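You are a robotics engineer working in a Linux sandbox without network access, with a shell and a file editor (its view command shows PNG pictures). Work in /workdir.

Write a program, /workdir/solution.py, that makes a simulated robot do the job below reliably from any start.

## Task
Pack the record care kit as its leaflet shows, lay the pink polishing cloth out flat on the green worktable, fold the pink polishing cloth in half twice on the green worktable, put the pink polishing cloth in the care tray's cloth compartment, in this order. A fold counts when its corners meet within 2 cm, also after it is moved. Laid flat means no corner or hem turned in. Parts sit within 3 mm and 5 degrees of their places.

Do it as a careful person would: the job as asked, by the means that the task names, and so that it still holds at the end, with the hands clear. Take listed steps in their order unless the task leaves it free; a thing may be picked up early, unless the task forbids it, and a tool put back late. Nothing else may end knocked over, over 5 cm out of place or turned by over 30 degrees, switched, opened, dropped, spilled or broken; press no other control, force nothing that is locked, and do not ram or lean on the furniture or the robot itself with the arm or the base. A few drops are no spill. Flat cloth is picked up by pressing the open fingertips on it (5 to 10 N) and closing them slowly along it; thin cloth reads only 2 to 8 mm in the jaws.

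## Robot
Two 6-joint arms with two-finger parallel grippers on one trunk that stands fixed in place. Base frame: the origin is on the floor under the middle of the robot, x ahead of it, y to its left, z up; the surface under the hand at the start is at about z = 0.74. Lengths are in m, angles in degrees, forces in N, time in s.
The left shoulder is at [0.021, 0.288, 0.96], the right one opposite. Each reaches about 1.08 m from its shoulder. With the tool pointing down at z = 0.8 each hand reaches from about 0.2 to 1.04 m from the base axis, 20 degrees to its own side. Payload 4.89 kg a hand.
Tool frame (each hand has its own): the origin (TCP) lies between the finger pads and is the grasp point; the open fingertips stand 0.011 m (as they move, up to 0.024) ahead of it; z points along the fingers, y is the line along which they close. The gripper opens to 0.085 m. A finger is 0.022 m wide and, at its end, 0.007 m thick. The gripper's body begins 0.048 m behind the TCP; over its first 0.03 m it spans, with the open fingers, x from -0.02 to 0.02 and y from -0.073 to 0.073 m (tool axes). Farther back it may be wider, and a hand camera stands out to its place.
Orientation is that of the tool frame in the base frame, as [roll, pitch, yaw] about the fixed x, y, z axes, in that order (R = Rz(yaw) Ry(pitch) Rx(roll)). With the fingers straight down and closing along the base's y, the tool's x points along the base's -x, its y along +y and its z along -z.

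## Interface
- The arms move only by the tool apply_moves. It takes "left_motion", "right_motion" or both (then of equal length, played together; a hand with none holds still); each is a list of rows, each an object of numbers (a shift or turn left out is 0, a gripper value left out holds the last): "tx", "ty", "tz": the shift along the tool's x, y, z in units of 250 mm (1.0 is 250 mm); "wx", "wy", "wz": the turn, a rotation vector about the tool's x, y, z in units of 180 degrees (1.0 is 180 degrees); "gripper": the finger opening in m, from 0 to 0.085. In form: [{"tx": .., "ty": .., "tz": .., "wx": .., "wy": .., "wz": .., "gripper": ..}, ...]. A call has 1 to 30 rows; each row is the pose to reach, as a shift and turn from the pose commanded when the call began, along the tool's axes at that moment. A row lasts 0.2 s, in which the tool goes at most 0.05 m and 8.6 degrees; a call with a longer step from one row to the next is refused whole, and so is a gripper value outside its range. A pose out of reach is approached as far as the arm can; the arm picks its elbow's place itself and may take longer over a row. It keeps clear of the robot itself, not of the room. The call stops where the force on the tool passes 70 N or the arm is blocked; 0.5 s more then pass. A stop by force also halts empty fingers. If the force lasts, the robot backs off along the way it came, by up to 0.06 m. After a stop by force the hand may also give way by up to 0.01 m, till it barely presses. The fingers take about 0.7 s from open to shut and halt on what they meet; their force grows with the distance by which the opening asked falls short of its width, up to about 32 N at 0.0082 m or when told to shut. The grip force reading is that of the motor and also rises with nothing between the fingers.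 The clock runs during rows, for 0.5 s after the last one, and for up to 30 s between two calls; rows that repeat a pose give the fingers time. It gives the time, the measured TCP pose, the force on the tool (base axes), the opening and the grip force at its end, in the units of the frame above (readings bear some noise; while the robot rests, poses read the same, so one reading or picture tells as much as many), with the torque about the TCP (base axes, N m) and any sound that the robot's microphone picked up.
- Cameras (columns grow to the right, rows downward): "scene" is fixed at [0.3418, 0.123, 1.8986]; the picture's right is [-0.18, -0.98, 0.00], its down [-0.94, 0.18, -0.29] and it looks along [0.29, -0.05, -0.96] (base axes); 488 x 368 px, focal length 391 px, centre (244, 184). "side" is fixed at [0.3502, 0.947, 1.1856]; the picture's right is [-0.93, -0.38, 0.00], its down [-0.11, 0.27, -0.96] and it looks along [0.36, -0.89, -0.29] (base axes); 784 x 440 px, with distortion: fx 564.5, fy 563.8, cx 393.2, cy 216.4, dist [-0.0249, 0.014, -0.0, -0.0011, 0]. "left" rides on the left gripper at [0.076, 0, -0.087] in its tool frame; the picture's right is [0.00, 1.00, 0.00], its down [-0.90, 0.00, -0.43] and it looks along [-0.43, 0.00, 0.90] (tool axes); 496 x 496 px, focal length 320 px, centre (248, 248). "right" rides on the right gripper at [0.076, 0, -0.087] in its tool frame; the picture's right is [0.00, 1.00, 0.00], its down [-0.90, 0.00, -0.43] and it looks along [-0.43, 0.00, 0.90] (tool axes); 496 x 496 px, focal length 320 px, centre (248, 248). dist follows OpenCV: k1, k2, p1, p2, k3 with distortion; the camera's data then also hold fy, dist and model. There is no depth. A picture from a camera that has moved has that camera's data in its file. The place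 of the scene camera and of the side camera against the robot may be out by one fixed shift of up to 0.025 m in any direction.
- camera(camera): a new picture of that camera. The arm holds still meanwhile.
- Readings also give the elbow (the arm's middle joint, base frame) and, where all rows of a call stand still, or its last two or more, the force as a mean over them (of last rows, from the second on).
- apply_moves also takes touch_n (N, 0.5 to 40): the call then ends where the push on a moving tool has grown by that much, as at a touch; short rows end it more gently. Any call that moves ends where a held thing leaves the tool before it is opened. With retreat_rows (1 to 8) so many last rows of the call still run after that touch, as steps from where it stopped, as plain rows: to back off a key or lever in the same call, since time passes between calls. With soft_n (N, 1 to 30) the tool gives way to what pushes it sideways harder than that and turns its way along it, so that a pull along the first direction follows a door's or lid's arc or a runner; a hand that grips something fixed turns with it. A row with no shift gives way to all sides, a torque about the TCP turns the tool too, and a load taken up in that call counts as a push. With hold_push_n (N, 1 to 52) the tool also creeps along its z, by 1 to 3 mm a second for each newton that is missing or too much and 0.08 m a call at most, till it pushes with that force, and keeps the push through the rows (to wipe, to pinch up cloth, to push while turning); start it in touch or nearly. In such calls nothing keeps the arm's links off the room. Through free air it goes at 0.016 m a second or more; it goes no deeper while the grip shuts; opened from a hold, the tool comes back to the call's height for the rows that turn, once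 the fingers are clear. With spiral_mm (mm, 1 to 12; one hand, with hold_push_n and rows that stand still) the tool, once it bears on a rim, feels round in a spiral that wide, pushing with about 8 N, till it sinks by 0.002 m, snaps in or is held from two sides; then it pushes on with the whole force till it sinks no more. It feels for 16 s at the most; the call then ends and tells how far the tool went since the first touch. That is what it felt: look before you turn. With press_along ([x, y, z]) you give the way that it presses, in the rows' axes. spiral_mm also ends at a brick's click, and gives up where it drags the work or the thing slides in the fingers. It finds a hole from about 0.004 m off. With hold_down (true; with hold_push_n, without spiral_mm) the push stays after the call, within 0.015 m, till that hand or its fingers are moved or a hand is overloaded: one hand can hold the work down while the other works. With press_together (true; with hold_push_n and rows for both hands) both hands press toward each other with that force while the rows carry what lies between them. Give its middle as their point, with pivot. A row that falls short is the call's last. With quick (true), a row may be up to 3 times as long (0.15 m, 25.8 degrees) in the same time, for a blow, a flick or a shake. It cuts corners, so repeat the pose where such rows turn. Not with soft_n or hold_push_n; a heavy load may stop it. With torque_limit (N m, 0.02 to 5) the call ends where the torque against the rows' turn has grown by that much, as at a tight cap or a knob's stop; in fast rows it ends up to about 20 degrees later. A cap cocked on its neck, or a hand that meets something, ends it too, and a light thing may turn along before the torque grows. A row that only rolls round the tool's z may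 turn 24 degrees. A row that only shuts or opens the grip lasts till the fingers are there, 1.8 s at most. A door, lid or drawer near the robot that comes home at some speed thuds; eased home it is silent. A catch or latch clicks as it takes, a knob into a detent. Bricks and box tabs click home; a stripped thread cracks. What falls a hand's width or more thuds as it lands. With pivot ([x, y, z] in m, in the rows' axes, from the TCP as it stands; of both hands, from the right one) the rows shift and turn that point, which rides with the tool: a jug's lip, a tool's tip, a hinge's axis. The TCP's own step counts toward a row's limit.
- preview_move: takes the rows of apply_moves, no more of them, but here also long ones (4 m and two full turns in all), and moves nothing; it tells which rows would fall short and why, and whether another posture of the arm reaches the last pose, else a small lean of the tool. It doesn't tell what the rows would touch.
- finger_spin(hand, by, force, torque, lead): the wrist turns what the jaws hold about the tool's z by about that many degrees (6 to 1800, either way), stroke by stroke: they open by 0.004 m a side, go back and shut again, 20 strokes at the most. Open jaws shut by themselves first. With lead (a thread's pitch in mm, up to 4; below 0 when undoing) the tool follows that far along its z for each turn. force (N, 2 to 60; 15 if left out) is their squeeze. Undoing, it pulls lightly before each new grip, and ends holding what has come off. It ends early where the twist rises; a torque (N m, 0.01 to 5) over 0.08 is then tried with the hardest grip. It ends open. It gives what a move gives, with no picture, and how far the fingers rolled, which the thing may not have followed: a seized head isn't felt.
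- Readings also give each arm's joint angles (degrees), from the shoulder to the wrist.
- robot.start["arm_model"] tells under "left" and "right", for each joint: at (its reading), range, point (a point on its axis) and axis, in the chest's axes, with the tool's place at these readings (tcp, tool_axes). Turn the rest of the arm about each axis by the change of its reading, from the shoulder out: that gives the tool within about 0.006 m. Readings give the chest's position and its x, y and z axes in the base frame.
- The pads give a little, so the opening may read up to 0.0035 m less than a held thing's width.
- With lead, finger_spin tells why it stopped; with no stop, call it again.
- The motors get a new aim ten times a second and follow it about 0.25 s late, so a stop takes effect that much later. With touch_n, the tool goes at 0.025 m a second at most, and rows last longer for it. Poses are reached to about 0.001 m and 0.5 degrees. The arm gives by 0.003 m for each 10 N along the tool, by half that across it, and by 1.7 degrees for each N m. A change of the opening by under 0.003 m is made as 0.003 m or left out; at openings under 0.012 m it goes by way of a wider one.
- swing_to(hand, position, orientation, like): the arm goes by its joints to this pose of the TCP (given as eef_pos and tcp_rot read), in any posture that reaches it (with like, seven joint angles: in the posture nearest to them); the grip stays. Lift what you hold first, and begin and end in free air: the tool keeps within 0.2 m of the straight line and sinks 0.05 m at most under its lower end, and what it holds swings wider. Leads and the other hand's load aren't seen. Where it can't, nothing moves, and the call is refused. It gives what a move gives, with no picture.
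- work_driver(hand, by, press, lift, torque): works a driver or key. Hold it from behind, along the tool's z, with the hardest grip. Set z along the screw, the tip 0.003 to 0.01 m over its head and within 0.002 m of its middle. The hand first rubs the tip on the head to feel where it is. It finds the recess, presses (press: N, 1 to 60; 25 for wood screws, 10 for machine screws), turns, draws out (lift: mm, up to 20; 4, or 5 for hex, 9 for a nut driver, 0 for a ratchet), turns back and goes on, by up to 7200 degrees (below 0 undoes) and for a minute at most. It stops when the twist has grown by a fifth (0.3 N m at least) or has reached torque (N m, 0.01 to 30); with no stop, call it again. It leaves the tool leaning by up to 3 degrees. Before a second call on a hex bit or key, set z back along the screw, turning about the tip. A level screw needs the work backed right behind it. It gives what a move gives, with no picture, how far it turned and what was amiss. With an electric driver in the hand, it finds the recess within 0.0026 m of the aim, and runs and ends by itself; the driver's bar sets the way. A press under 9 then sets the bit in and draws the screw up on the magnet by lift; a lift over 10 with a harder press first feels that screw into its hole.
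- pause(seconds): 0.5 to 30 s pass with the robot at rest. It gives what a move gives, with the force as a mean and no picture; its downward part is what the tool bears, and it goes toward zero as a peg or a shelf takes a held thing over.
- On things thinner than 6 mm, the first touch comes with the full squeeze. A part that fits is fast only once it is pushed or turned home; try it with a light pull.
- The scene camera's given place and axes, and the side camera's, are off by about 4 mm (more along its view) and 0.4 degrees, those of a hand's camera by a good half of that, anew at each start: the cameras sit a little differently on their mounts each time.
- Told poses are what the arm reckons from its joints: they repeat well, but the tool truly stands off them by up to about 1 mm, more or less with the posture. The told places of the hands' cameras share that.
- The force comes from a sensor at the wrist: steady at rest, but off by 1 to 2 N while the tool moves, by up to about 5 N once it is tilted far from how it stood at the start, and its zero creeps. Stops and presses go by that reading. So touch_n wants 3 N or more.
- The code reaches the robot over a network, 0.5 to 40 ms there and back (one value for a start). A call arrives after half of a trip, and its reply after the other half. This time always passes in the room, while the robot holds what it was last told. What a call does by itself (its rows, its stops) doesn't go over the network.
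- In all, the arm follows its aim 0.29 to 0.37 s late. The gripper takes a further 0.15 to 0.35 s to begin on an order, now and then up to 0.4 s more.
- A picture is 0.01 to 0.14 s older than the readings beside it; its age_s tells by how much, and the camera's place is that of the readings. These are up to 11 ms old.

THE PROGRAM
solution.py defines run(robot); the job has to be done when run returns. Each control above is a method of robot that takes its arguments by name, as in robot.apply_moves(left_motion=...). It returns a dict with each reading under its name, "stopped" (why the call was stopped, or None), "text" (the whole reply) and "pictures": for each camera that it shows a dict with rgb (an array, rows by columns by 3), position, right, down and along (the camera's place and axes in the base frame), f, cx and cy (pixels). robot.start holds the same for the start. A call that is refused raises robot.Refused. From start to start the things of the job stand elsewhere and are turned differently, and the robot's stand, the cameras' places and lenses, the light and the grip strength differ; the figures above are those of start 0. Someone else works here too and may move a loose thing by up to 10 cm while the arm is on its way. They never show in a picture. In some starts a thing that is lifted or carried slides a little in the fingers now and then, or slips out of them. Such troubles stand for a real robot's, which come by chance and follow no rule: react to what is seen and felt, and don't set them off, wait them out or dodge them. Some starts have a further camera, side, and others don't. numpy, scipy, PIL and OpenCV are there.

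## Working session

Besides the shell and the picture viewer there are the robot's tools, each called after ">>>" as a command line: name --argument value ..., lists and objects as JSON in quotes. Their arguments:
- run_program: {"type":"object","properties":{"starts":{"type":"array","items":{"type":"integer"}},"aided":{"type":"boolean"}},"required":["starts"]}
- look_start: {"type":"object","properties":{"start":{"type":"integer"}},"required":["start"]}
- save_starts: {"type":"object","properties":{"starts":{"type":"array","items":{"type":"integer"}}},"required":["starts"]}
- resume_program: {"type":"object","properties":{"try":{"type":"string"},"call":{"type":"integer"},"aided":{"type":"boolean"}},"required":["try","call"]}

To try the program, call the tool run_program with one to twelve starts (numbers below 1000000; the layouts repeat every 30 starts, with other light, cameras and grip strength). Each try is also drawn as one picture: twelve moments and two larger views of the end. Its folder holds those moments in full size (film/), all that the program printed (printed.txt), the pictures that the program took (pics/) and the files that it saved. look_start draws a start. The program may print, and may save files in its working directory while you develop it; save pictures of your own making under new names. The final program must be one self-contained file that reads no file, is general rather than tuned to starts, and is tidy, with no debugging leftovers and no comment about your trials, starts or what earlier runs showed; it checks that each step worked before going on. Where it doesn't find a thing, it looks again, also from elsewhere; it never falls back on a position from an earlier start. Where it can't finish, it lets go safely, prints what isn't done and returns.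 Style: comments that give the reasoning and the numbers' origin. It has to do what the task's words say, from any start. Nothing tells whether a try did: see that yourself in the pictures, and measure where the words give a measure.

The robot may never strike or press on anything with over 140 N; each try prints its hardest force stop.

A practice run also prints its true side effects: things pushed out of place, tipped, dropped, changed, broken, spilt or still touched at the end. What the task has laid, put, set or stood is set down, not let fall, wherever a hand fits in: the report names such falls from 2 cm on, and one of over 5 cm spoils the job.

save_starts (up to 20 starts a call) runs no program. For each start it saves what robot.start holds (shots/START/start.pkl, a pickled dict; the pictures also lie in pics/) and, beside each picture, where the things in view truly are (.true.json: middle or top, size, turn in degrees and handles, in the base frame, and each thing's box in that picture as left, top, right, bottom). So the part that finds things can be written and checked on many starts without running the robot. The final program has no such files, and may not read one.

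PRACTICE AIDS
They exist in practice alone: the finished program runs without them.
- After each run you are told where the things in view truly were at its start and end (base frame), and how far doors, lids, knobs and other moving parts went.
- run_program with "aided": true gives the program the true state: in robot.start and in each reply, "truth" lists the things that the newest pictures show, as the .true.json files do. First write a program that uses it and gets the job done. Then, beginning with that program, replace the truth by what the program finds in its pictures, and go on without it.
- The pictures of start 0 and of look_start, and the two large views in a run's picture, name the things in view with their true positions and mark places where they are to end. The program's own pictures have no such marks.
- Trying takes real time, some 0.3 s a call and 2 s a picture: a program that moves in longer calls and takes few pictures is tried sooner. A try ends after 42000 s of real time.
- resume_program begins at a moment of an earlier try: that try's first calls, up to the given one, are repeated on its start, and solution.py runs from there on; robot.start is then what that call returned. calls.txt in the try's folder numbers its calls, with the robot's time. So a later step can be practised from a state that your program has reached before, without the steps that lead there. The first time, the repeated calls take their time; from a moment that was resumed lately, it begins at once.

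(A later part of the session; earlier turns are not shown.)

>>> run_program --starts '[421,451,883,913,94,124,96,126,110,140,123,351]' --aided true

```text
start 421: the program ran to its end; ended at 273 s after 177 calls; force stops 0; side effects: none; picture: runs/060_start421/film.png
truly, at the start (base frame, m): record care tray middle [0.677, -0.2, 0.761], turned -90.0 degrees; blue cleaner bottle middle [0.556, 0.121, 0.788], turned 67.0 degrees; orange cleaner bottle middle [0.53, -0.385, 0.776], turned -93.0 degrees; yellow stylus brush middle [0.53, -0.082, 0.774], turned -90.0 degrees; silver record weight middle [0.446, -0.027, 0.768], turned 152.0 degrees; black stylus scale middle [0.465, -0.365, 0.76], turned -84.0 degrees; walnut record brush middle [0.461, -0.23, 0.765], turned -104.0 degrees; green bubble level middle [0.478, -0.118, 0.76], turned -64.0 degrees; brass spindle adapter middle [0.53, -0.31, 0.765], turned -88.0 degrees; red stylus box middle [0.53, -0.148, 0.762], turned -85.0 degrees; purple stylus gel pot middle [0.533, -0.232, 0.762], turned -95.0 degrees; pink polishing cloth middle [0.75, 0.341, 0.758], its own corners [[0.761, 0.466, 0.76], [0.75, 0.364, 0.741], [0.83, 0.269, 0.741], [0.659, 0.336, 0.741]], 32% lying open; green worktable top [0.72, -0.18, 0.74], turned -90.0 degrees; care tray's cloth compartment top [0.677, -0.079, 0.755], turned -90.0 degrees; beige work board middle [0.605, -0.2, 0.744], turned -90.0 degrees
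truly, at the end (base frame, m): record care tray middle [0.677, -0.2, 0.761], turned -90.0 degrees; blue cleaner bottle middle [0.735, -0.254, 0.802], turned 87.0 degrees; orange cleaner bottle middle [0.53, -0.385, 0.776], turned -93.0 degrees; yellow stylus brush middle [0.53, -0.082, 0.774], turned -90.0 degrees; silver record weight middle [0.674, -0.265, 0.774], turned 148.0 degrees; black stylus scale middle [0.465, -0.365, 0.76], turned -84.0 degrees; walnut record brush middle [0.461, -0.23, 0.765], turned -104.0 degrees; green bubble level middle [0.478, -0.118, 0.76], turned -64.0 degrees; brass spindle adapter middle [0.53, -0.31, 0.765], turned -88.0 degrees; red stylus box middle [0.53, -0.148, 0.762], turned -85.0 degrees; purple stylus gel pot middle [0.533, -0.232, 0.762], turned -95.0 degrees; pink polishing cloth middle [0.677, -0.07, 0.759], its own corners [[0.617, -0.006, 0.76], [0.619, -0.007, 0.759], [0.62, -0.009, 0.756], [0.618, -0.014, 0.756]], 27% lying open; green worktable top [0.72, -0.18, 0.74], turned -90.0 degrees; care tray's cloth compartment top [0.677, -0.079, 0.755], turned -90.0 degrees; beige work board middle [0.605, -0.2, 0.744], turned -90.0 degrees

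start 451: the program ran to its end; ended at 233 s after 147 calls; force stops 0; side effects: none; picture: runs/060_start451/film.png
truly, at the start (base frame, m): record care tray middle [0.677, -0.2, 0.761], turned -90.0 degrees; blue cleaner bottle middle [0.556, 0.121, 0.788], turned 67.0 degrees; orange cleaner bottle middle [0.53, -0.385, 0.776], turned -93.0 degrees; yellow stylus brush middle [0.53, -0.082, 0.774], turned -90.0 degrees; silver record weight middle [0.446, -0.027, 0.768], turned 152.0 degrees; black stylus scale middle [0.465, -0.365, 0.76], turned -84.0 degrees; walnut record brush middle [0.461, -0.23, 0.765], turned -104.0 degrees; green bubble level middle [0.478, -0.118, 0.76], turned -64.0 degrees; brass spindle adapter middle [0.53, -0.31, 0.765], turned -88.0 degrees; red stylus box middle [0.53, -0.148, 0.762], turned -85.0 degrees; purple stylus gel pot middle [0.533, -0.232, 0.762], turned -95.0 degrees; pink polishing cloth middle [0.75, 0.341, 0.758], its own corners [[0.761, 0.466, 0.76], [0.75, 0.364, 0.741], [0.83, 0.269, 0.741], [0.659, 0.336, 0.741]], 32% lying open; green worktable top [0.72, -0.18, 0.74], turned -90.0 degrees; care tray's cloth compartment top [0.677, -0.079, 0.755], turned -90.0 degrees; beige work board middle [0.605, -0.2, 0.744], turned -90.0 degrees
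truly, at the end (base frame, m): record care tray middle [0.677, -0.2, 0.761], turned -90.0 degrees; blue cleaner bottle middle [0.735, -0.255, 0.802], turned 80.0 degrees; orange cleaner bottle middle [0.53, -0.385, 0.776], turned -93.0 degrees; yellow stylus brush middle [0.53, -0.082, 0.774], turned -90.0 degrees; silver record weight middle [0.675, -0.265, 0.774], turned 150.0 degrees; black stylus scale middle [0.465, -0.365, 0.76], turned -84.0 degrees; walnut record brush middle [0.461, -0.23, 0.765], turned -104.0 degrees; green bubble level middle [0.478, -0.118, 0.76], turned -64.0 degrees; brass spindle adapter middle [0.53, -0.31, 0.765], turned -88.0 degrees; red stylus box middle [0.53, -0.148, 0.762], turned -85.0 degrees; purple stylus gel pot middle [0.533, -0.232, 0.762], turned -95.0 degrees; pink polishing cloth middle [0.68, -0.071, 0.759], its own corners [[0.626, -0.004, 0.761], [0.627, -0.002, 0.759], [0.617, -0.011, 0.756], [0.615, -0.022, 0.756]], 27% lying open; green worktable top [0.72, -0.18, 0.74], turned -90.0 degrees; care tray's cloth compartment top [0.677, -0.079, 0.755], turned -90.0 degrees; beige work board middle [0.605, -0.2, 0.744], turned -90.0 degrees

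start 883: the program ran to its end; ended at 263 s after 168 calls; force stops 0; side effects: none; picture: runs/060_start883/film.png
truly, at the start (base frame, m): record care tray middle [0.627, -0.25, 0.761], turned -90.0 degrees; blue cleaner bottle middle [0.515, 0.021, 0.788], turned 137.0 degrees; orange cleaner bottle middle [0.491, -0.442, 0.776], turned -176.0 degrees; yellow stylus brush middle [0.48, -0.132, 0.774], turned -90.0 degrees; silver record weight middle [0.389, -0.107, 0.768], turned 170.0 degrees; black stylus scale middle [0.408, -0.485, 0.756], turned 180.0 degrees; walnut record brush middle [0.415, -0.29, 0.765], turned -94.0 degrees; green bubble level middle [0.392, -0.18, 0.76], turned 19.0 degrees; brass spindle adapter middle [0.48, -0.36, 0.765], turned -88.0 degrees; red stylus box middle [0.493, -0.195, 0.762], turned -111.0 degrees; purple stylus gel pot middle [0.487, -0.292, 0.762], turned 122.0 degrees; pink polishing cloth middle [0.679, 0.285, 0.757], its own corners [[0.685, 0.403, 0.741], [0.703, 0.303, 0.741], [0.764, 0.22, 0.741], [0.58, 0.271, 0.741]], 33% lying open; green worktable top [0.67, -0.23, 0.74], turned -90.0 degrees; care tray's cloth compartment top [0.627, -0.129, 0.755], turned -90.0 degrees; beige work board middle [0.555, -0.25, 0.744], turned -90.0 degrees
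truly, at the end (base frame, m): record care tray middle [0.627, -0.25, 0.761], turned -90.0 degrees; blue cleaner bottle middle [0.685, -0.305, 0.802], turned 115.0 degrees; orange cleaner bottle middle [0.491, -0.442, 0.776], turned -176.0 degrees; yellow stylus brush middle [0.48, -0.132, 0.774], turned -90.0 degrees; silver record weight middle [0.625, -0.315, 0.774], turned 167.0 degrees; black stylus scale middle [0.408, -0.485, 0.756], turned 180.0 degrees; walnut record brush middle [0.415, -0.29, 0.765], turned -94.0 degrees; green bubble level middle [0.392, -0.18, 0.76], turned 19.0 degrees; brass spindle adapter middle [0.48, -0.36, 0.765], turned -88.0 degrees; red stylus box middle [0.493, -0.195, 0.762], turned -111.0 degrees; purple stylus gel pot middle [0.487, -0.292, 0.762], turned 122.0 degrees; pink polishing cloth middle [0.623, -0.123, 0.759], its own corners [[0.54, -0.091, 0.756], [0.579, -0.056, 0.766], [0.568, -0.054, 0.757], [0.566, -0.062, 0.756]], 30% lying open; green worktable top [0.67, -0.23, 0.74], turned -90.0 degrees; care tray's cloth compartment top [0.627, -0.129, 0.755], turned -90.0 degrees; beige work board middle [0.555, -0.25, 0.744], turned -90.0 degrees

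start 913: the program ran to its end; ended at 189 s after 124 calls; force stops 0; side effects: none; picture: runs/060_start913/film.png
truly, at the start (base frame, m): record care tray middle [0.627, -0.25, 0.761], turned -90.0 degrees; blue cleaner bottle middle [0.515, 0.021, 0.788], turned 137.0 degrees; orange cleaner bottle middle [0.491, -0.442, 0.776], turned -176.0 degrees; yellow stylus brush middle [0.48, -0.132, 0.774], turned -90.0 degrees; silver record weight middle [0.389, -0.107, 0.768], turned 170.0 degrees; black stylus scale middle [0.408, -0.485, 0.756], turned 180.0 degrees; walnut record brush middle [0.415, -0.29, 0.765], turned -94.0 degrees; green bubble level middle [0.392, -0.18, 0.76], turned 19.0 degrees; brass spindle adapter middle [0.48, -0.36, 0.765], turned -88.0 degrees; red stylus box middle [0.493, -0.195, 0.762], turned -111.0 degrees; purple stylus gel pot middle [0.487, -0.292, 0.762], turned 122.0 degrees; pink polishing cloth middle [0.679, 0.285, 0.757], its own corners [[0.685, 0.403, 0.741], [0.703, 0.303, 0.741], [0.764, 0.22, 0.741], [0.58, 0.271, 0.741]], 33% lying open; green worktable top [0.67, -0.23, 0.74], turned -90.0 degrees; care tray's cloth compartment top [0.627, -0.129, 0.755], turned -90.0 degrees; beige work board middle [0.555, -0.25, 0.744], turned -90.0 degrees
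truly, at the end (base frame, m): record care tray middle [0.627, -0.25, 0.761], turned -90.0 degrees; blue cleaner bottle middle [0.686, -0.304, 0.802], turned 151.0 degrees; orange cleaner bottle middle [0.491, -0.442, 0.776], turned -176.0 degrees; yellow stylus brush middle [0.48, -0.132, 0.774], turned -90.0 degrees; silver record weight middle [0.625, -0.315, 0.774], turned 173.0 degrees; black stylus scale middle [0.408, -0.485, 0.756], turned 180.0 degrees; walnut record brush middle [0.415, -0.29, 0.765], turned -94.0 degrees; green bubble level middle [0.392, -0.18, 0.76], turned 19.0 degrees; brass spindle adapter middle [0.48, -0.36, 0.765], turned -88.0 degrees; red stylus box middle [0.493, -0.195, 0.762], turned -111.0 degrees; purple stylus gel pot middle [0.487, -0.292, 0.762], turned 122.0 degrees; pink polishing cloth middle [0.561, 0.141, 0.745], its own corners [[0.587, 0.225, 0.741], [0.634, 0.187, 0.748], [0.634, 0.192, 0.741], [0.59, 0.22, 0.741]], 30% lying open; green worktable top [0.67, -0.23, 0.74], turned -90.0 degrees; care tray's cloth compartment top [0.627, -0.129, 0.755], turned -90.0 degrees

start 94: the program ran to its end; ended at 278 s after 171 calls; force stops 0; side effects: none; picture: runs/060_start94/film.png
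truly, at the start (base frame, m): record care tray middle [0.577, -0.1, 0.761], turned -90.0 degrees; blue cleaner bottle middle [0.485, 0.237, 0.788], turned -55.0 degrees; orange cleaner bottle middle [0.413, -0.261, 0.776], turned 101.0 degrees; yellow stylus brush middle [0.451, 0.046, 0.774], turned -112.0 degrees; silver record weight middle [0.374, 0.078, 0.768], turned -70.0 degrees; black stylus scale middle [0.377, -0.341, 0.756], turned 30.0 degrees; walnut record brush middle [0.365, -0.14, 0.765], turned -94.0 degrees; green bubble level middle [0.363, 0.001, 0.76], turned 169.0 degrees; brass spindle adapter middle [0.43, -0.21, 0.765], turned -88.0 degrees; red stylus box middle [0.436, 0.002, 0.762], turned -5.0 degrees; purple stylus gel pot middle [0.433, -0.132, 0.762], turned -95.0 degrees; pink polishing cloth middle [0.644, 0.416, 0.759], its own corners [[0.619, 0.539, 0.753], [0.625, 0.436, 0.741], [0.741, 0.332, 0.741], [0.545, 0.4, 0.741]], 36% lying open; green worktable top [0.62, -0.08, 0.74], turned -90.0 degrees; care tray's cloth compartment top [0.577, 0.021, 0.755], turned -90.0 degrees; beige work board middle [0.505, -0.1, 0.744], turned -90.0 degrees; box leaflet middle [0.995, -0.53, 0.975], turned -90.0 degrees
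truly, at the end (base frame, m): record care tray middle [0.577, -0.1, 0.761], turned -90.0 degrees; blue cleaner bottle middle [0.635, -0.155, 0.802], turned -45.0 degrees; orange cleaner bottle middle [0.413, -0.261, 0.776], turned 101.0 degrees; yellow stylus brush middle [0.451, 0.046, 0.774], turned -112.0 degrees; silver record weight middle [0.575, -0.165, 0.774], turned -66.0 degrees; black stylus scale middle [0.377, -0.341, 0.756], turned 30.0 degrees; walnut record brush middle [0.365, -0.14, 0.765], turned -94.0 degrees; green bubble level middle [0.363, 0.001, 0.76], turned 169.0 degrees; brass spindle adapter middle [0.43, -0.21, 0.765], turned -88.0 degrees; red stylus box middle [0.436, 0.002, 0.762], turned -5.0 degrees; purple stylus gel pot middle [0.433, -0.132, 0.762], turned -95.0 degrees; pink polishing cloth middle [0.579, 0.036, 0.76], its own corners [[0.519, 0.097, 0.756], [0.515, 0.082, 0.76], [0.536, 0.106, 0.777], [0.533, 0.103, 0.766]], 28% lying open; green worktable top [0.62, -0.08, 0.74], turned -90.0 degrees; care tray's cloth compartment top [0.577, 0.021, 0.755], turned -90.0 degrees; beige work board middle [0.505, -0.1, 0.744], turned -90.0 degrees

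start 124: the program ran to its end; ended at 251 s after 154 calls; force stops 0; side effects: none; picture: runs/060_start124/film.png
truly, at the start (base frame, m): record care tray middle [0.577, -0.1, 0.761], turned -90.0 degrees; blue cleaner bottle middle [0.485, 0.237, 0.788], turned -55.0 degrees; orange cleaner bottle middle [0.413, -0.261, 0.776], turned 101.0 degrees; yellow stylus brush middle [0.451, 0.046, 0.774], turned -112.0 degrees; silver record weight middle [0.374, 0.078, 0.768], turned -70.0 degrees; black stylus scale middle [0.377, -0.341, 0.756], turned 30.0 degrees; walnut record brush middle [0.365, -0.14, 0.765], turned -94.0 degrees; green bubble level middle [0.363, 0.001, 0.76], turned 169.0 degrees; brass spindle adapter middle [0.43, -0.21, 0.765], turned -88.0 degrees; red stylus box middle [0.436, 0.002, 0.762], turned -5.0 degrees; purple stylus gel pot middle [0.433, -0.132, 0.762], turned -95.0 degrees; pink polishing cloth middle [0.644, 0.416, 0.759], its own corners [[0.619, 0.539, 0.753], [0.625, 0.436, 0.741], [0.741, 0.332, 0.741], [0.545, 0.4, 0.741]], 36% lying open; green worktable top [0.62, -0.08, 0.74], turned -90.0 degrees; care tray's cloth compartment top [0.577, 0.021, 0.755], turned -90.0 degrees; care kit leaflet middle [0.995, 0.37, 0.975], turned -90.0 degrees; beige work board middle [0.505, -0.1, 0.744], turned -90.0 degrees
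truly, at the end (base frame, m): record care tray middle [0.577, -0.1, 0.761], turned -90.0 degrees; blue cleaner bottle middle [0.634, -0.155, 0.802], turned -35.0 degrees; orange cleaner bottle middle [0.413, -0.261, 0.776], turned 101.0 degrees; yellow stylus brush middle [0.451, 0.046, 0.774], turned -112.0 degrees; silver record weight middle [0.575, -0.165, 0.774], turned -63.0 degrees; black stylus scale middle [0.377, -0.341, 0.756], turned 30.0 degrees; walnut record brush middle [0.365, -0.14, 0.765], turned -94.0 degrees; green bubble level middle [0.363, 0.001, 0.76], turned 169.0 degrees; brass spindle adapter middle [0.43, -0.21, 0.765], turned -88.0 degrees; red stylus box middle [0.436, 0.002, 0.762], turned -5.0 degrees; purple stylus gel pot middle [0.433, -0.132, 0.762], turned -95.0 degrees; pink polishing cloth middle [0.582, 0.027, 0.76], its own corners [[0.513, 0.08, 0.766], [0.538, 0.094, 0.763], [0.528, 0.093, 0.757], [0.527, 0.089, 0.756]], 27% lying open; green worktable top [0.62, -0.08, 0.74], turned -90.0 degrees; care tray's cloth compartment top [0.577, 0.021, 0.755], turned -90.0 degrees; beige work board middle [0.505, -0.1, 0.744], turned -90.0 degrees

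start 96: the program ran to its end; ended at 260 s after 165 calls; force stops 0; side effects: none; picture: runs/060_start96/film.png
truly, at the start (base frame, m): record care tray middle [0.527, -0.2, 0.761], turned -90.0 degrees; blue cleaner bottle middle [0.425, 0.087, 0.788], turned -117.0 degrees; orange cleaner bottle middle [0.399, -0.375, 0.776], turned 25.0 degrees; yellow stylus brush middle [0.393, -0.072, 0.774], turned 57.0 degrees; silver record weight middle [0.288, -0.02, 0.768], turned -77.0 degrees; black stylus scale middle [0.307, -0.431, 0.758], turned 145.0 degrees; walnut record brush middle [0.315, -0.24, 0.765], turned -94.0 degrees; green bubble level middle [0.319, -0.142, 0.76], turned -110.0 degrees; brass spindle adapter middle [0.38, -0.31, 0.765], turned -88.0 degrees; red stylus box middle [0.38, -0.148, 0.762], turned -85.0 degrees; purple stylus gel pot middle [0.383, -0.232, 0.762], turned -95.0 degrees; pink polishing cloth middle [0.646, 0.368, 0.757], its own corners [[0.667, 0.485, 0.741], [0.661, 0.384, 0.741], [0.722, 0.296, 0.741], [0.547, 0.36, 0.741]], 33% lying open; green worktable top [0.57, -0.18, 0.74], turned -90.0 degrees; care tray's cloth compartment top [0.527, -0.079, 0.755], turned -90.0 degrees; care kit leaflet middle [0.95, 0.257, 0.975], turned -91.0 degrees; beige work board middle [0.455, -0.2, 0.744], turned -90.0 degrees
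truly, at the end (base frame, m): record care tray middle [0.527, -0.2, 0.761], turned -90.0 degrees; blue cleaner bottle middle [0.585, -0.255, 0.802], turned -104.0 degrees; orange cleaner bottle middle [0.399, -0.375, 0.776], turned 25.0 degrees; yellow stylus brush middle [0.393, -0.072, 0.774], turned 57.0 degrees; silver record weight middle [0.525, -0.265, 0.774], turned -73.0 degrees; black stylus scale middle [0.307, -0.431, 0.758], turned 145.0 degrees; walnut record brush middle [0.315, -0.24, 0.765], turned -94.0 degrees; green bubble level middle [0.319, -0.142, 0.76], turned -110.0 degrees; brass spindle adapter middle [0.38, -0.31, 0.765], turned -88.0 degrees; red stylus box middle [0.38, -0.148, 0.762], turned -85.0 degrees; purple stylus gel pot middle [0.383, -0.232, 0.762], turned -95.0 degrees; pink polishing cloth middle [0.525, -0.065, 0.761], its own corners [[0.453, -0.019, 0.758], [0.461, -0.022, 0.76], [0.472, 0.003, 0.77], [0.456, -0.032, 0.758]], 27% lying open; green worktable top [0.57, -0.18, 0.74], turned -90.0 degrees; care tray's cloth compartment top [0.527, -0.079, 0.755], turned -90.0 degrees; beige work board middle [0.455, -0.2, 0.744], turned -90.0 degrees

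start 126: the program ran to its end; ended at 276 s after 174 calls; force stops 0; side effects: none; picture: runs/060_start126/film.png
truly, at the start (base frame, m): record care tray middle [0.527, -0.2, 0.761], turned -90.0 degrees; blue cleaner bottle middle [0.425, 0.088, 0.788], turned -117.0 degrees; orange cleaner bottle middle [0.399, -0.375, 0.776], turned 25.0 degrees; yellow stylus brush middle [0.393, -0.072, 0.774], turned 57.0 degrees; silver record weight middle [0.288, -0.02, 0.768], turned -77.0 degrees; black stylus scale middle [0.308, -0.431, 0.758], turned 145.0 degrees; walnut record brush middle [0.315, -0.24, 0.765], turned -94.0 degrees; green bubble level middle [0.319, -0.142, 0.76], turned -110.0 degrees; brass spindle adapter middle [0.38, -0.31, 0.765], turned -88.0 degrees; red stylus box middle [0.38, -0.148, 0.762], turned -85.0 degrees; purple stylus gel pot middle [0.383, -0.232, 0.762], turned -95.0 degrees; pink polishing cloth middle [0.646, 0.368, 0.757], its own corners [[0.666, 0.485, 0.741], [0.661, 0.384, 0.741], [0.722, 0.297, 0.741], [0.547, 0.36, 0.741]], 33% lying open; green worktable top [0.57, -0.18, 0.74], turned -90.0 degrees; care tray's cloth compartment top [0.527, -0.079, 0.755], turned -90.0 degrees; care kit leaflet middle [0.95, 0.257, 0.975], turned -91.0 degrees; beige work board middle [0.455, -0.2, 0.744], turned -90.0 degrees
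truly, at the end (base frame, m): record care tray middle [0.527, -0.2, 0.761], turned -90.0 degrees; blue cleaner bottle middle [0.584, -0.255, 0.802], turned -106.0 degrees; orange cleaner bottle middle [0.399, -0.375, 0.776], turned 25.0 degrees; yellow stylus brush middle [0.393, -0.072, 0.774], turned 57.0 degrees; silver record weight middle [0.525, -0.265, 0.774], turned -74.0 degrees; black stylus scale middle [0.308, -0.431, 0.758], turned 145.0 degrees; walnut record brush middle [0.315, -0.24, 0.765], turned -94.0 degrees; green bubble level middle [0.319, -0.142, 0.76], turned -110.0 degrees; brass spindle adapter middle [0.38, -0.31, 0.765], turned -88.0 degrees; red stylus box middle [0.38, -0.148, 0.762], turned -85.0 degrees; purple stylus gel pot middle [0.383, -0.232, 0.762], turned -95.0 degrees; pink polishing cloth middle [0.526, -0.069, 0.759], its own corners [[0.468, -0.006, 0.756], [0.468, -0.014, 0.762], [0.472, 0.001, 0.758], [0.472, -0.001, 0.756]], 27% lying open; green worktable top [0.57, -0.18, 0.74], turned -90.0 degrees; care tray's cloth compartment top [0.527, -0.079, 0.755], turned -90.0 degrees; beige work board middle [0.455, -0.2, 0.744], turned -90.0 degrees

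start 110: the program ran to its end; ended at 238 s after 143 calls; force stops 0; side effects: none; picture: runs/060_start110/film.png
truly, at the start (base frame, m): record care tray middle [0.725, -0.209, 0.761], turned -91.0 degrees; blue cleaner bottle middle [0.6, 0.126, 0.788], turned 55.0 degrees; orange cleaner bottle middle [0.575, -0.392, 0.776], turned -94.0 degrees; yellow stylus brush middle [0.579, -0.089, 0.774], turned -91.0 degrees; silver record weight middle [0.489, -0.014, 0.768], turned -150.0 degrees; black stylus scale middle [0.51, -0.371, 0.76], turned -85.0 degrees; walnut record brush middle [0.512, -0.246, 0.765], turned -95.0 degrees; green bubble level middle [0.541, -0.084, 0.76], turned 0.0 degrees; brass spindle adapter middle [0.572, -0.33, 0.765], turned 54.0 degrees; red stylus box middle [0.578, -0.155, 0.762], turned -86.0 degrees; purple stylus gel pot middle [0.58, -0.239, 0.762], turned -96.0 degrees; pink polishing cloth middle [0.768, 0.384, 0.759], its own corners [[0.81, 0.499, 0.742], [0.799, 0.394, 0.741], [0.84, 0.309, 0.741], [0.671, 0.383, 0.741]], 31% lying open; green worktable top [0.77, -0.18, 0.74], turned -90.0 degrees; care tray's cloth compartment top [0.726, -0.088, 0.755], turned -91.0 degrees; beige work board middle [0.653, -0.208, 0.744], turned -91.0 degrees
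truly, at the end (base frame, m): record care tray middle [0.725, -0.209, 0.761], turned -91.0 degrees; blue cleaner bottle middle [0.781, -0.265, 0.802], turned 67.0 degrees; orange cleaner bottle middle [0.575, -0.392, 0.776], turned -94.0 degrees; yellow stylus brush middle [0.579, -0.089, 0.774], turned -91.0 degrees; silver record weight middle [0.722, -0.274, 0.774], turned -147.0 degrees; black stylus scale middle [0.51, -0.371, 0.76], turned -85.0 degrees; walnut record brush middle [0.512, -0.246, 0.765], turned -95.0 degrees; green bubble level middle [0.541, -0.084, 0.76], turned 0.0 degrees; brass spindle adapter middle [0.572, -0.33, 0.765], turned 54.0 degrees; red stylus box middle [0.578, -0.155, 0.762], turned -86.0 degrees; purple stylus gel pot middle [0.58, -0.239, 0.762], turned -96.0 degrees; pink polishing cloth middle [0.604, 0.182, 0.748], its own corners [[0.631, 0.267, 0.741], [0.687, 0.224, 0.741], [0.683, 0.219, 0.741], [0.602, 0.268, 0.743]], 30% lying open; green worktable top [0.77, -0.18, 0.74], turned -90.0 degrees; care tray's cloth compartment top [0.726, -0.088, 0.755], turned -91.0 degrees

start 140: the program ran to its end; ended at 267 s after 167 calls; force stops 0; side effects: none; picture: runs/060_start140/film.png
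truly, at the start (base frame, m): record care tray middle [0.725, -0.209, 0.761], turned -91.0 degrees; blue cleaner bottle middle [0.599, 0.126, 0.788], turned 55.0 degrees; orange cleaner bottle middle [0.575, -0.392, 0.776], turned -94.0 degrees; yellow stylus brush middle [0.579, -0.089, 0.774], turned -91.0 degrees; silver record weight middle [0.489, -0.014, 0.768], turned -150.0 degrees; black stylus scale middle [0.511, -0.371, 0.76], turned -85.0 degrees; walnut record brush middle [0.512, -0.246, 0.765], turned -95.0 degrees; green bubble level middle [0.541, -0.083, 0.76], turned 0.0 degrees; brass spindle adapter middle [0.572, -0.33, 0.765], turned 54.0 degrees; red stylus box middle [0.578, -0.155, 0.762], turned -86.0 degrees; purple stylus gel pot middle [0.58, -0.239, 0.762], turned -96.0 degrees; pink polishing cloth middle [0.768, 0.384, 0.759], its own corners [[0.809, 0.499, 0.742], [0.799, 0.394, 0.741], [0.84, 0.31, 0.741], [0.671, 0.383, 0.741]], 31% lying open; green worktable top [0.77, -0.18, 0.74], turned -90.0 degrees; care tray's cloth compartment top [0.726, -0.088, 0.755], turned -91.0 degrees; beige work board middle [0.653, -0.208, 0.744], turned -91.0 degrees
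truly, at the end (base frame, m): record care tray middle [0.725, -0.209, 0.761], turned -91.0 degrees; blue cleaner bottle middle [0.781, -0.264, 0.802], turned 66.0 degrees; orange cleaner bottle middle [0.575, -0.392, 0.776], turned -94.0 degrees; yellow stylus brush middle [0.579, -0.089, 0.774], turned -91.0 degrees; silver record weight middle [0.722, -0.274, 0.774], turned -154.0 degrees; black stylus scale middle [0.511, -0.371, 0.76], turned -85.0 degrees; walnut record brush middle [0.512, -0.246, 0.765], turned -95.0 degrees; green bubble level middle [0.541, -0.083, 0.76], turned 0.0 degrees; brass spindle adapter middle [0.572, -0.33, 0.765], turned 54.0 degrees; red stylus box middle [0.578, -0.155, 0.762], turned -86.0 degrees; purple stylus gel pot middle [0.58, -0.239, 0.762], turned -96.0 degrees; pink polishing cloth middle [0.729, -0.077, 0.759], its own corners [[0.651, -0.038, 0.756], [0.679, -0.007, 0.761], [0.681, -0.008, 0.757], [0.679, -0.009, 0.756]], 28% lying open; green worktable top [0.77, -0.18, 0.74], turned -90.0 degrees; care tray's cloth compartment top [0.726, -0.088, 0.755], turned -91.0 degrees; beige work board middle [0.653, -0.208, 0.744], turned -91.0 degrees

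start 123: the program ran to its end; ended at 282 s after 171 calls; force stops 0; side effects: none; picture: runs/060_start123/film.png
truly, at the start (base frame, m): record care tray middle [0.677, -0.15, 0.761], turned -90.0 degrees; blue cleaner bottle middle [0.611, 0.141, 0.788], turned 48.0 degrees; orange cleaner bottle middle [0.53, -0.335, 0.776], turned -93.0 degrees; yellow stylus brush middle [0.53, -0.068, 0.774], turned -18.0 degrees; silver record weight middle [0.502, 0.06, 0.768], turned 12.0 degrees; black stylus scale middle [0.461, -0.389, 0.757], turned 47.0 degrees; walnut record brush middle [0.465, -0.19, 0.765], turned -94.0 degrees; green bubble level middle [0.489, -0.051, 0.76], turned -180.0 degrees; brass spindle adapter middle [0.529, -0.281, 0.765], turned -137.0 degrees; red stylus box middle [0.527, -0.126, 0.762], turned 167.0 degrees; purple stylus gel pot middle [0.533, -0.182, 0.762], turned -95.0 degrees; pink polishing cloth middle [0.74, 0.424, 0.757], its own corners [[0.738, 0.53, 0.741], [0.739, 0.445, 0.741], [0.821, 0.36, 0.741], [0.644, 0.418, 0.741]], 32% lying open; green worktable top [0.72, -0.13, 0.74], turned -90.0 degrees; care tray's cloth compartment top [0.677, -0.029, 0.755], turned -90.0 degrees; beige work board middle [0.605, -0.15, 0.744], turned -90.0 degrees
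truly, at the end (base frame, m): record care tray middle [0.677, -0.15, 0.761], turned -90.0 degrees; blue cleaner bottle middle [0.735, -0.205, 0.802], turned 62.0 degrees; orange cleaner bottle middle [0.53, -0.335, 0.776], turned -93.0 degrees; yellow stylus brush middle [0.53, -0.068, 0.774], turned -18.0 degrees; silver record weight middle [0.675, -0.215, 0.774], turned 8.0 degrees; black stylus scale middle [0.461, -0.389, 0.757], turned 47.0 degrees; walnut record brush middle [0.465, -0.19, 0.765], turned -94.0 degrees; green bubble level middle [0.489, -0.051, 0.76], turned -180.0 degrees; brass spindle adapter middle [0.529, -0.281, 0.765], turned -137.0 degrees; red stylus box middle [0.527, -0.126, 0.762], turned 167.0 degrees; purple stylus gel pot middle [0.533, -0.182, 0.762], turned -95.0 degrees; pink polishing cloth middle [0.674, -0.012, 0.761], its own corners [[0.589, -0.008, 0.767], [0.6, 0.026, 0.763], [0.617, 0.054, 0.774], [0.607, 0.04, 0.756]], 30% lying open; green worktable top [0.72, -0.13, 0.74], turned -90.0 degrees; care tray's cloth compartment top [0.677, -0.029, 0.755], turned -90.0 degrees; beige work board middle [0.605, -0.15, 0.744], turned -90.0 degrees

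start 351: the program ran to its end; ended at 269 s after 172 calls; force stops 0; side effects: none; picture: runs/060_start351/film.png
truly, at the start (base frame, m): record care tray middle [0.677, -0.15, 0.761], turned -90.0 degrees; blue cleaner bottle middle [0.475, 0.14, 0.758], turned -178.0 degrees; orange cleaner bottle middle [0.53, -0.335, 0.776], turned -93.0 degrees; yellow stylus brush middle [0.523, -0.01, 0.774], turned -2.0 degrees; silver record weight middle [0.601, 0.123, 0.759], turned 86.0 degrees; black stylus scale middle [0.465, -0.315, 0.76], turned -84.0 degrees; walnut record brush middle [0.465, -0.19, 0.765], turned -94.0 degrees; green bubble level middle [0.418, -0.024, 0.756], turned -60.0 degrees; brass spindle adapter middle [0.53, -0.26, 0.765], turned -88.0 degrees; red stylus box middle [0.53, -0.098, 0.762], turned -85.0 degrees; purple stylus gel pot middle [0.539, -0.174, 0.762], turned -9.0 degrees; pink polishing cloth middle [0.772, 0.362, 0.758], its own corners [[0.782, 0.467, 0.741], [0.788, 0.376, 0.741], [0.846, 0.293, 0.741], [0.676, 0.363, 0.741]], 31% lying open; green worktable top [0.72, -0.13, 0.74], turned -90.0 degrees; care tray's cloth compartment top [0.677, -0.029, 0.755], turned -90.0 degrees; beige work board middle [0.605, -0.15, 0.744], turned -90.0 degrees
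truly, at the end (base frame, m): record care tray middle [0.677, -0.15, 0.761], turned -90.0 degrees; blue cleaner bottle middle [0.735, -0.205, 0.802], turned -143.0 degrees; orange cleaner bottle middle [0.53, -0.335, 0.776], turned -93.0 degrees; yellow stylus brush middle [0.523, -0.01, 0.774], turned -2.0 degrees; silver record weight middle [0.676, -0.215, 0.774], turned 93.0 degrees; black stylus scale middle [0.465, -0.315, 0.76], turned -84.0 degrees; walnut record brush middle [0.465, -0.19, 0.765], turned -94.0 degrees; green bubble level middle [0.418, -0.024, 0.756], turned -60.0 degrees; brass spindle adapter middle [0.53, -0.26, 0.765], turned -88.0 degrees; red stylus box middle [0.53, -0.098, 0.762], turned -85.0 degrees; purple stylus gel pot middle [0.539, -0.174, 0.762], turned -9.0 degrees; pink polishing cloth middle [0.683, -0.025, 0.76], its own corners [[0.608, 0.024, 0.762], [0.641, 0.048, 0.761], [0.632, 0.041, 0.756], [0.628, 0.033, 0.756]], 28% lying open; green worktable top [0.72, -0.13, 0.74], turned -90.0 degrees; care tray's cloth compartment top [0.677, -0.029, 0.755], turned -90.0 degrees; beige work board middle [0.605, -0.15, 0.744], turned -90.0 degrees
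```

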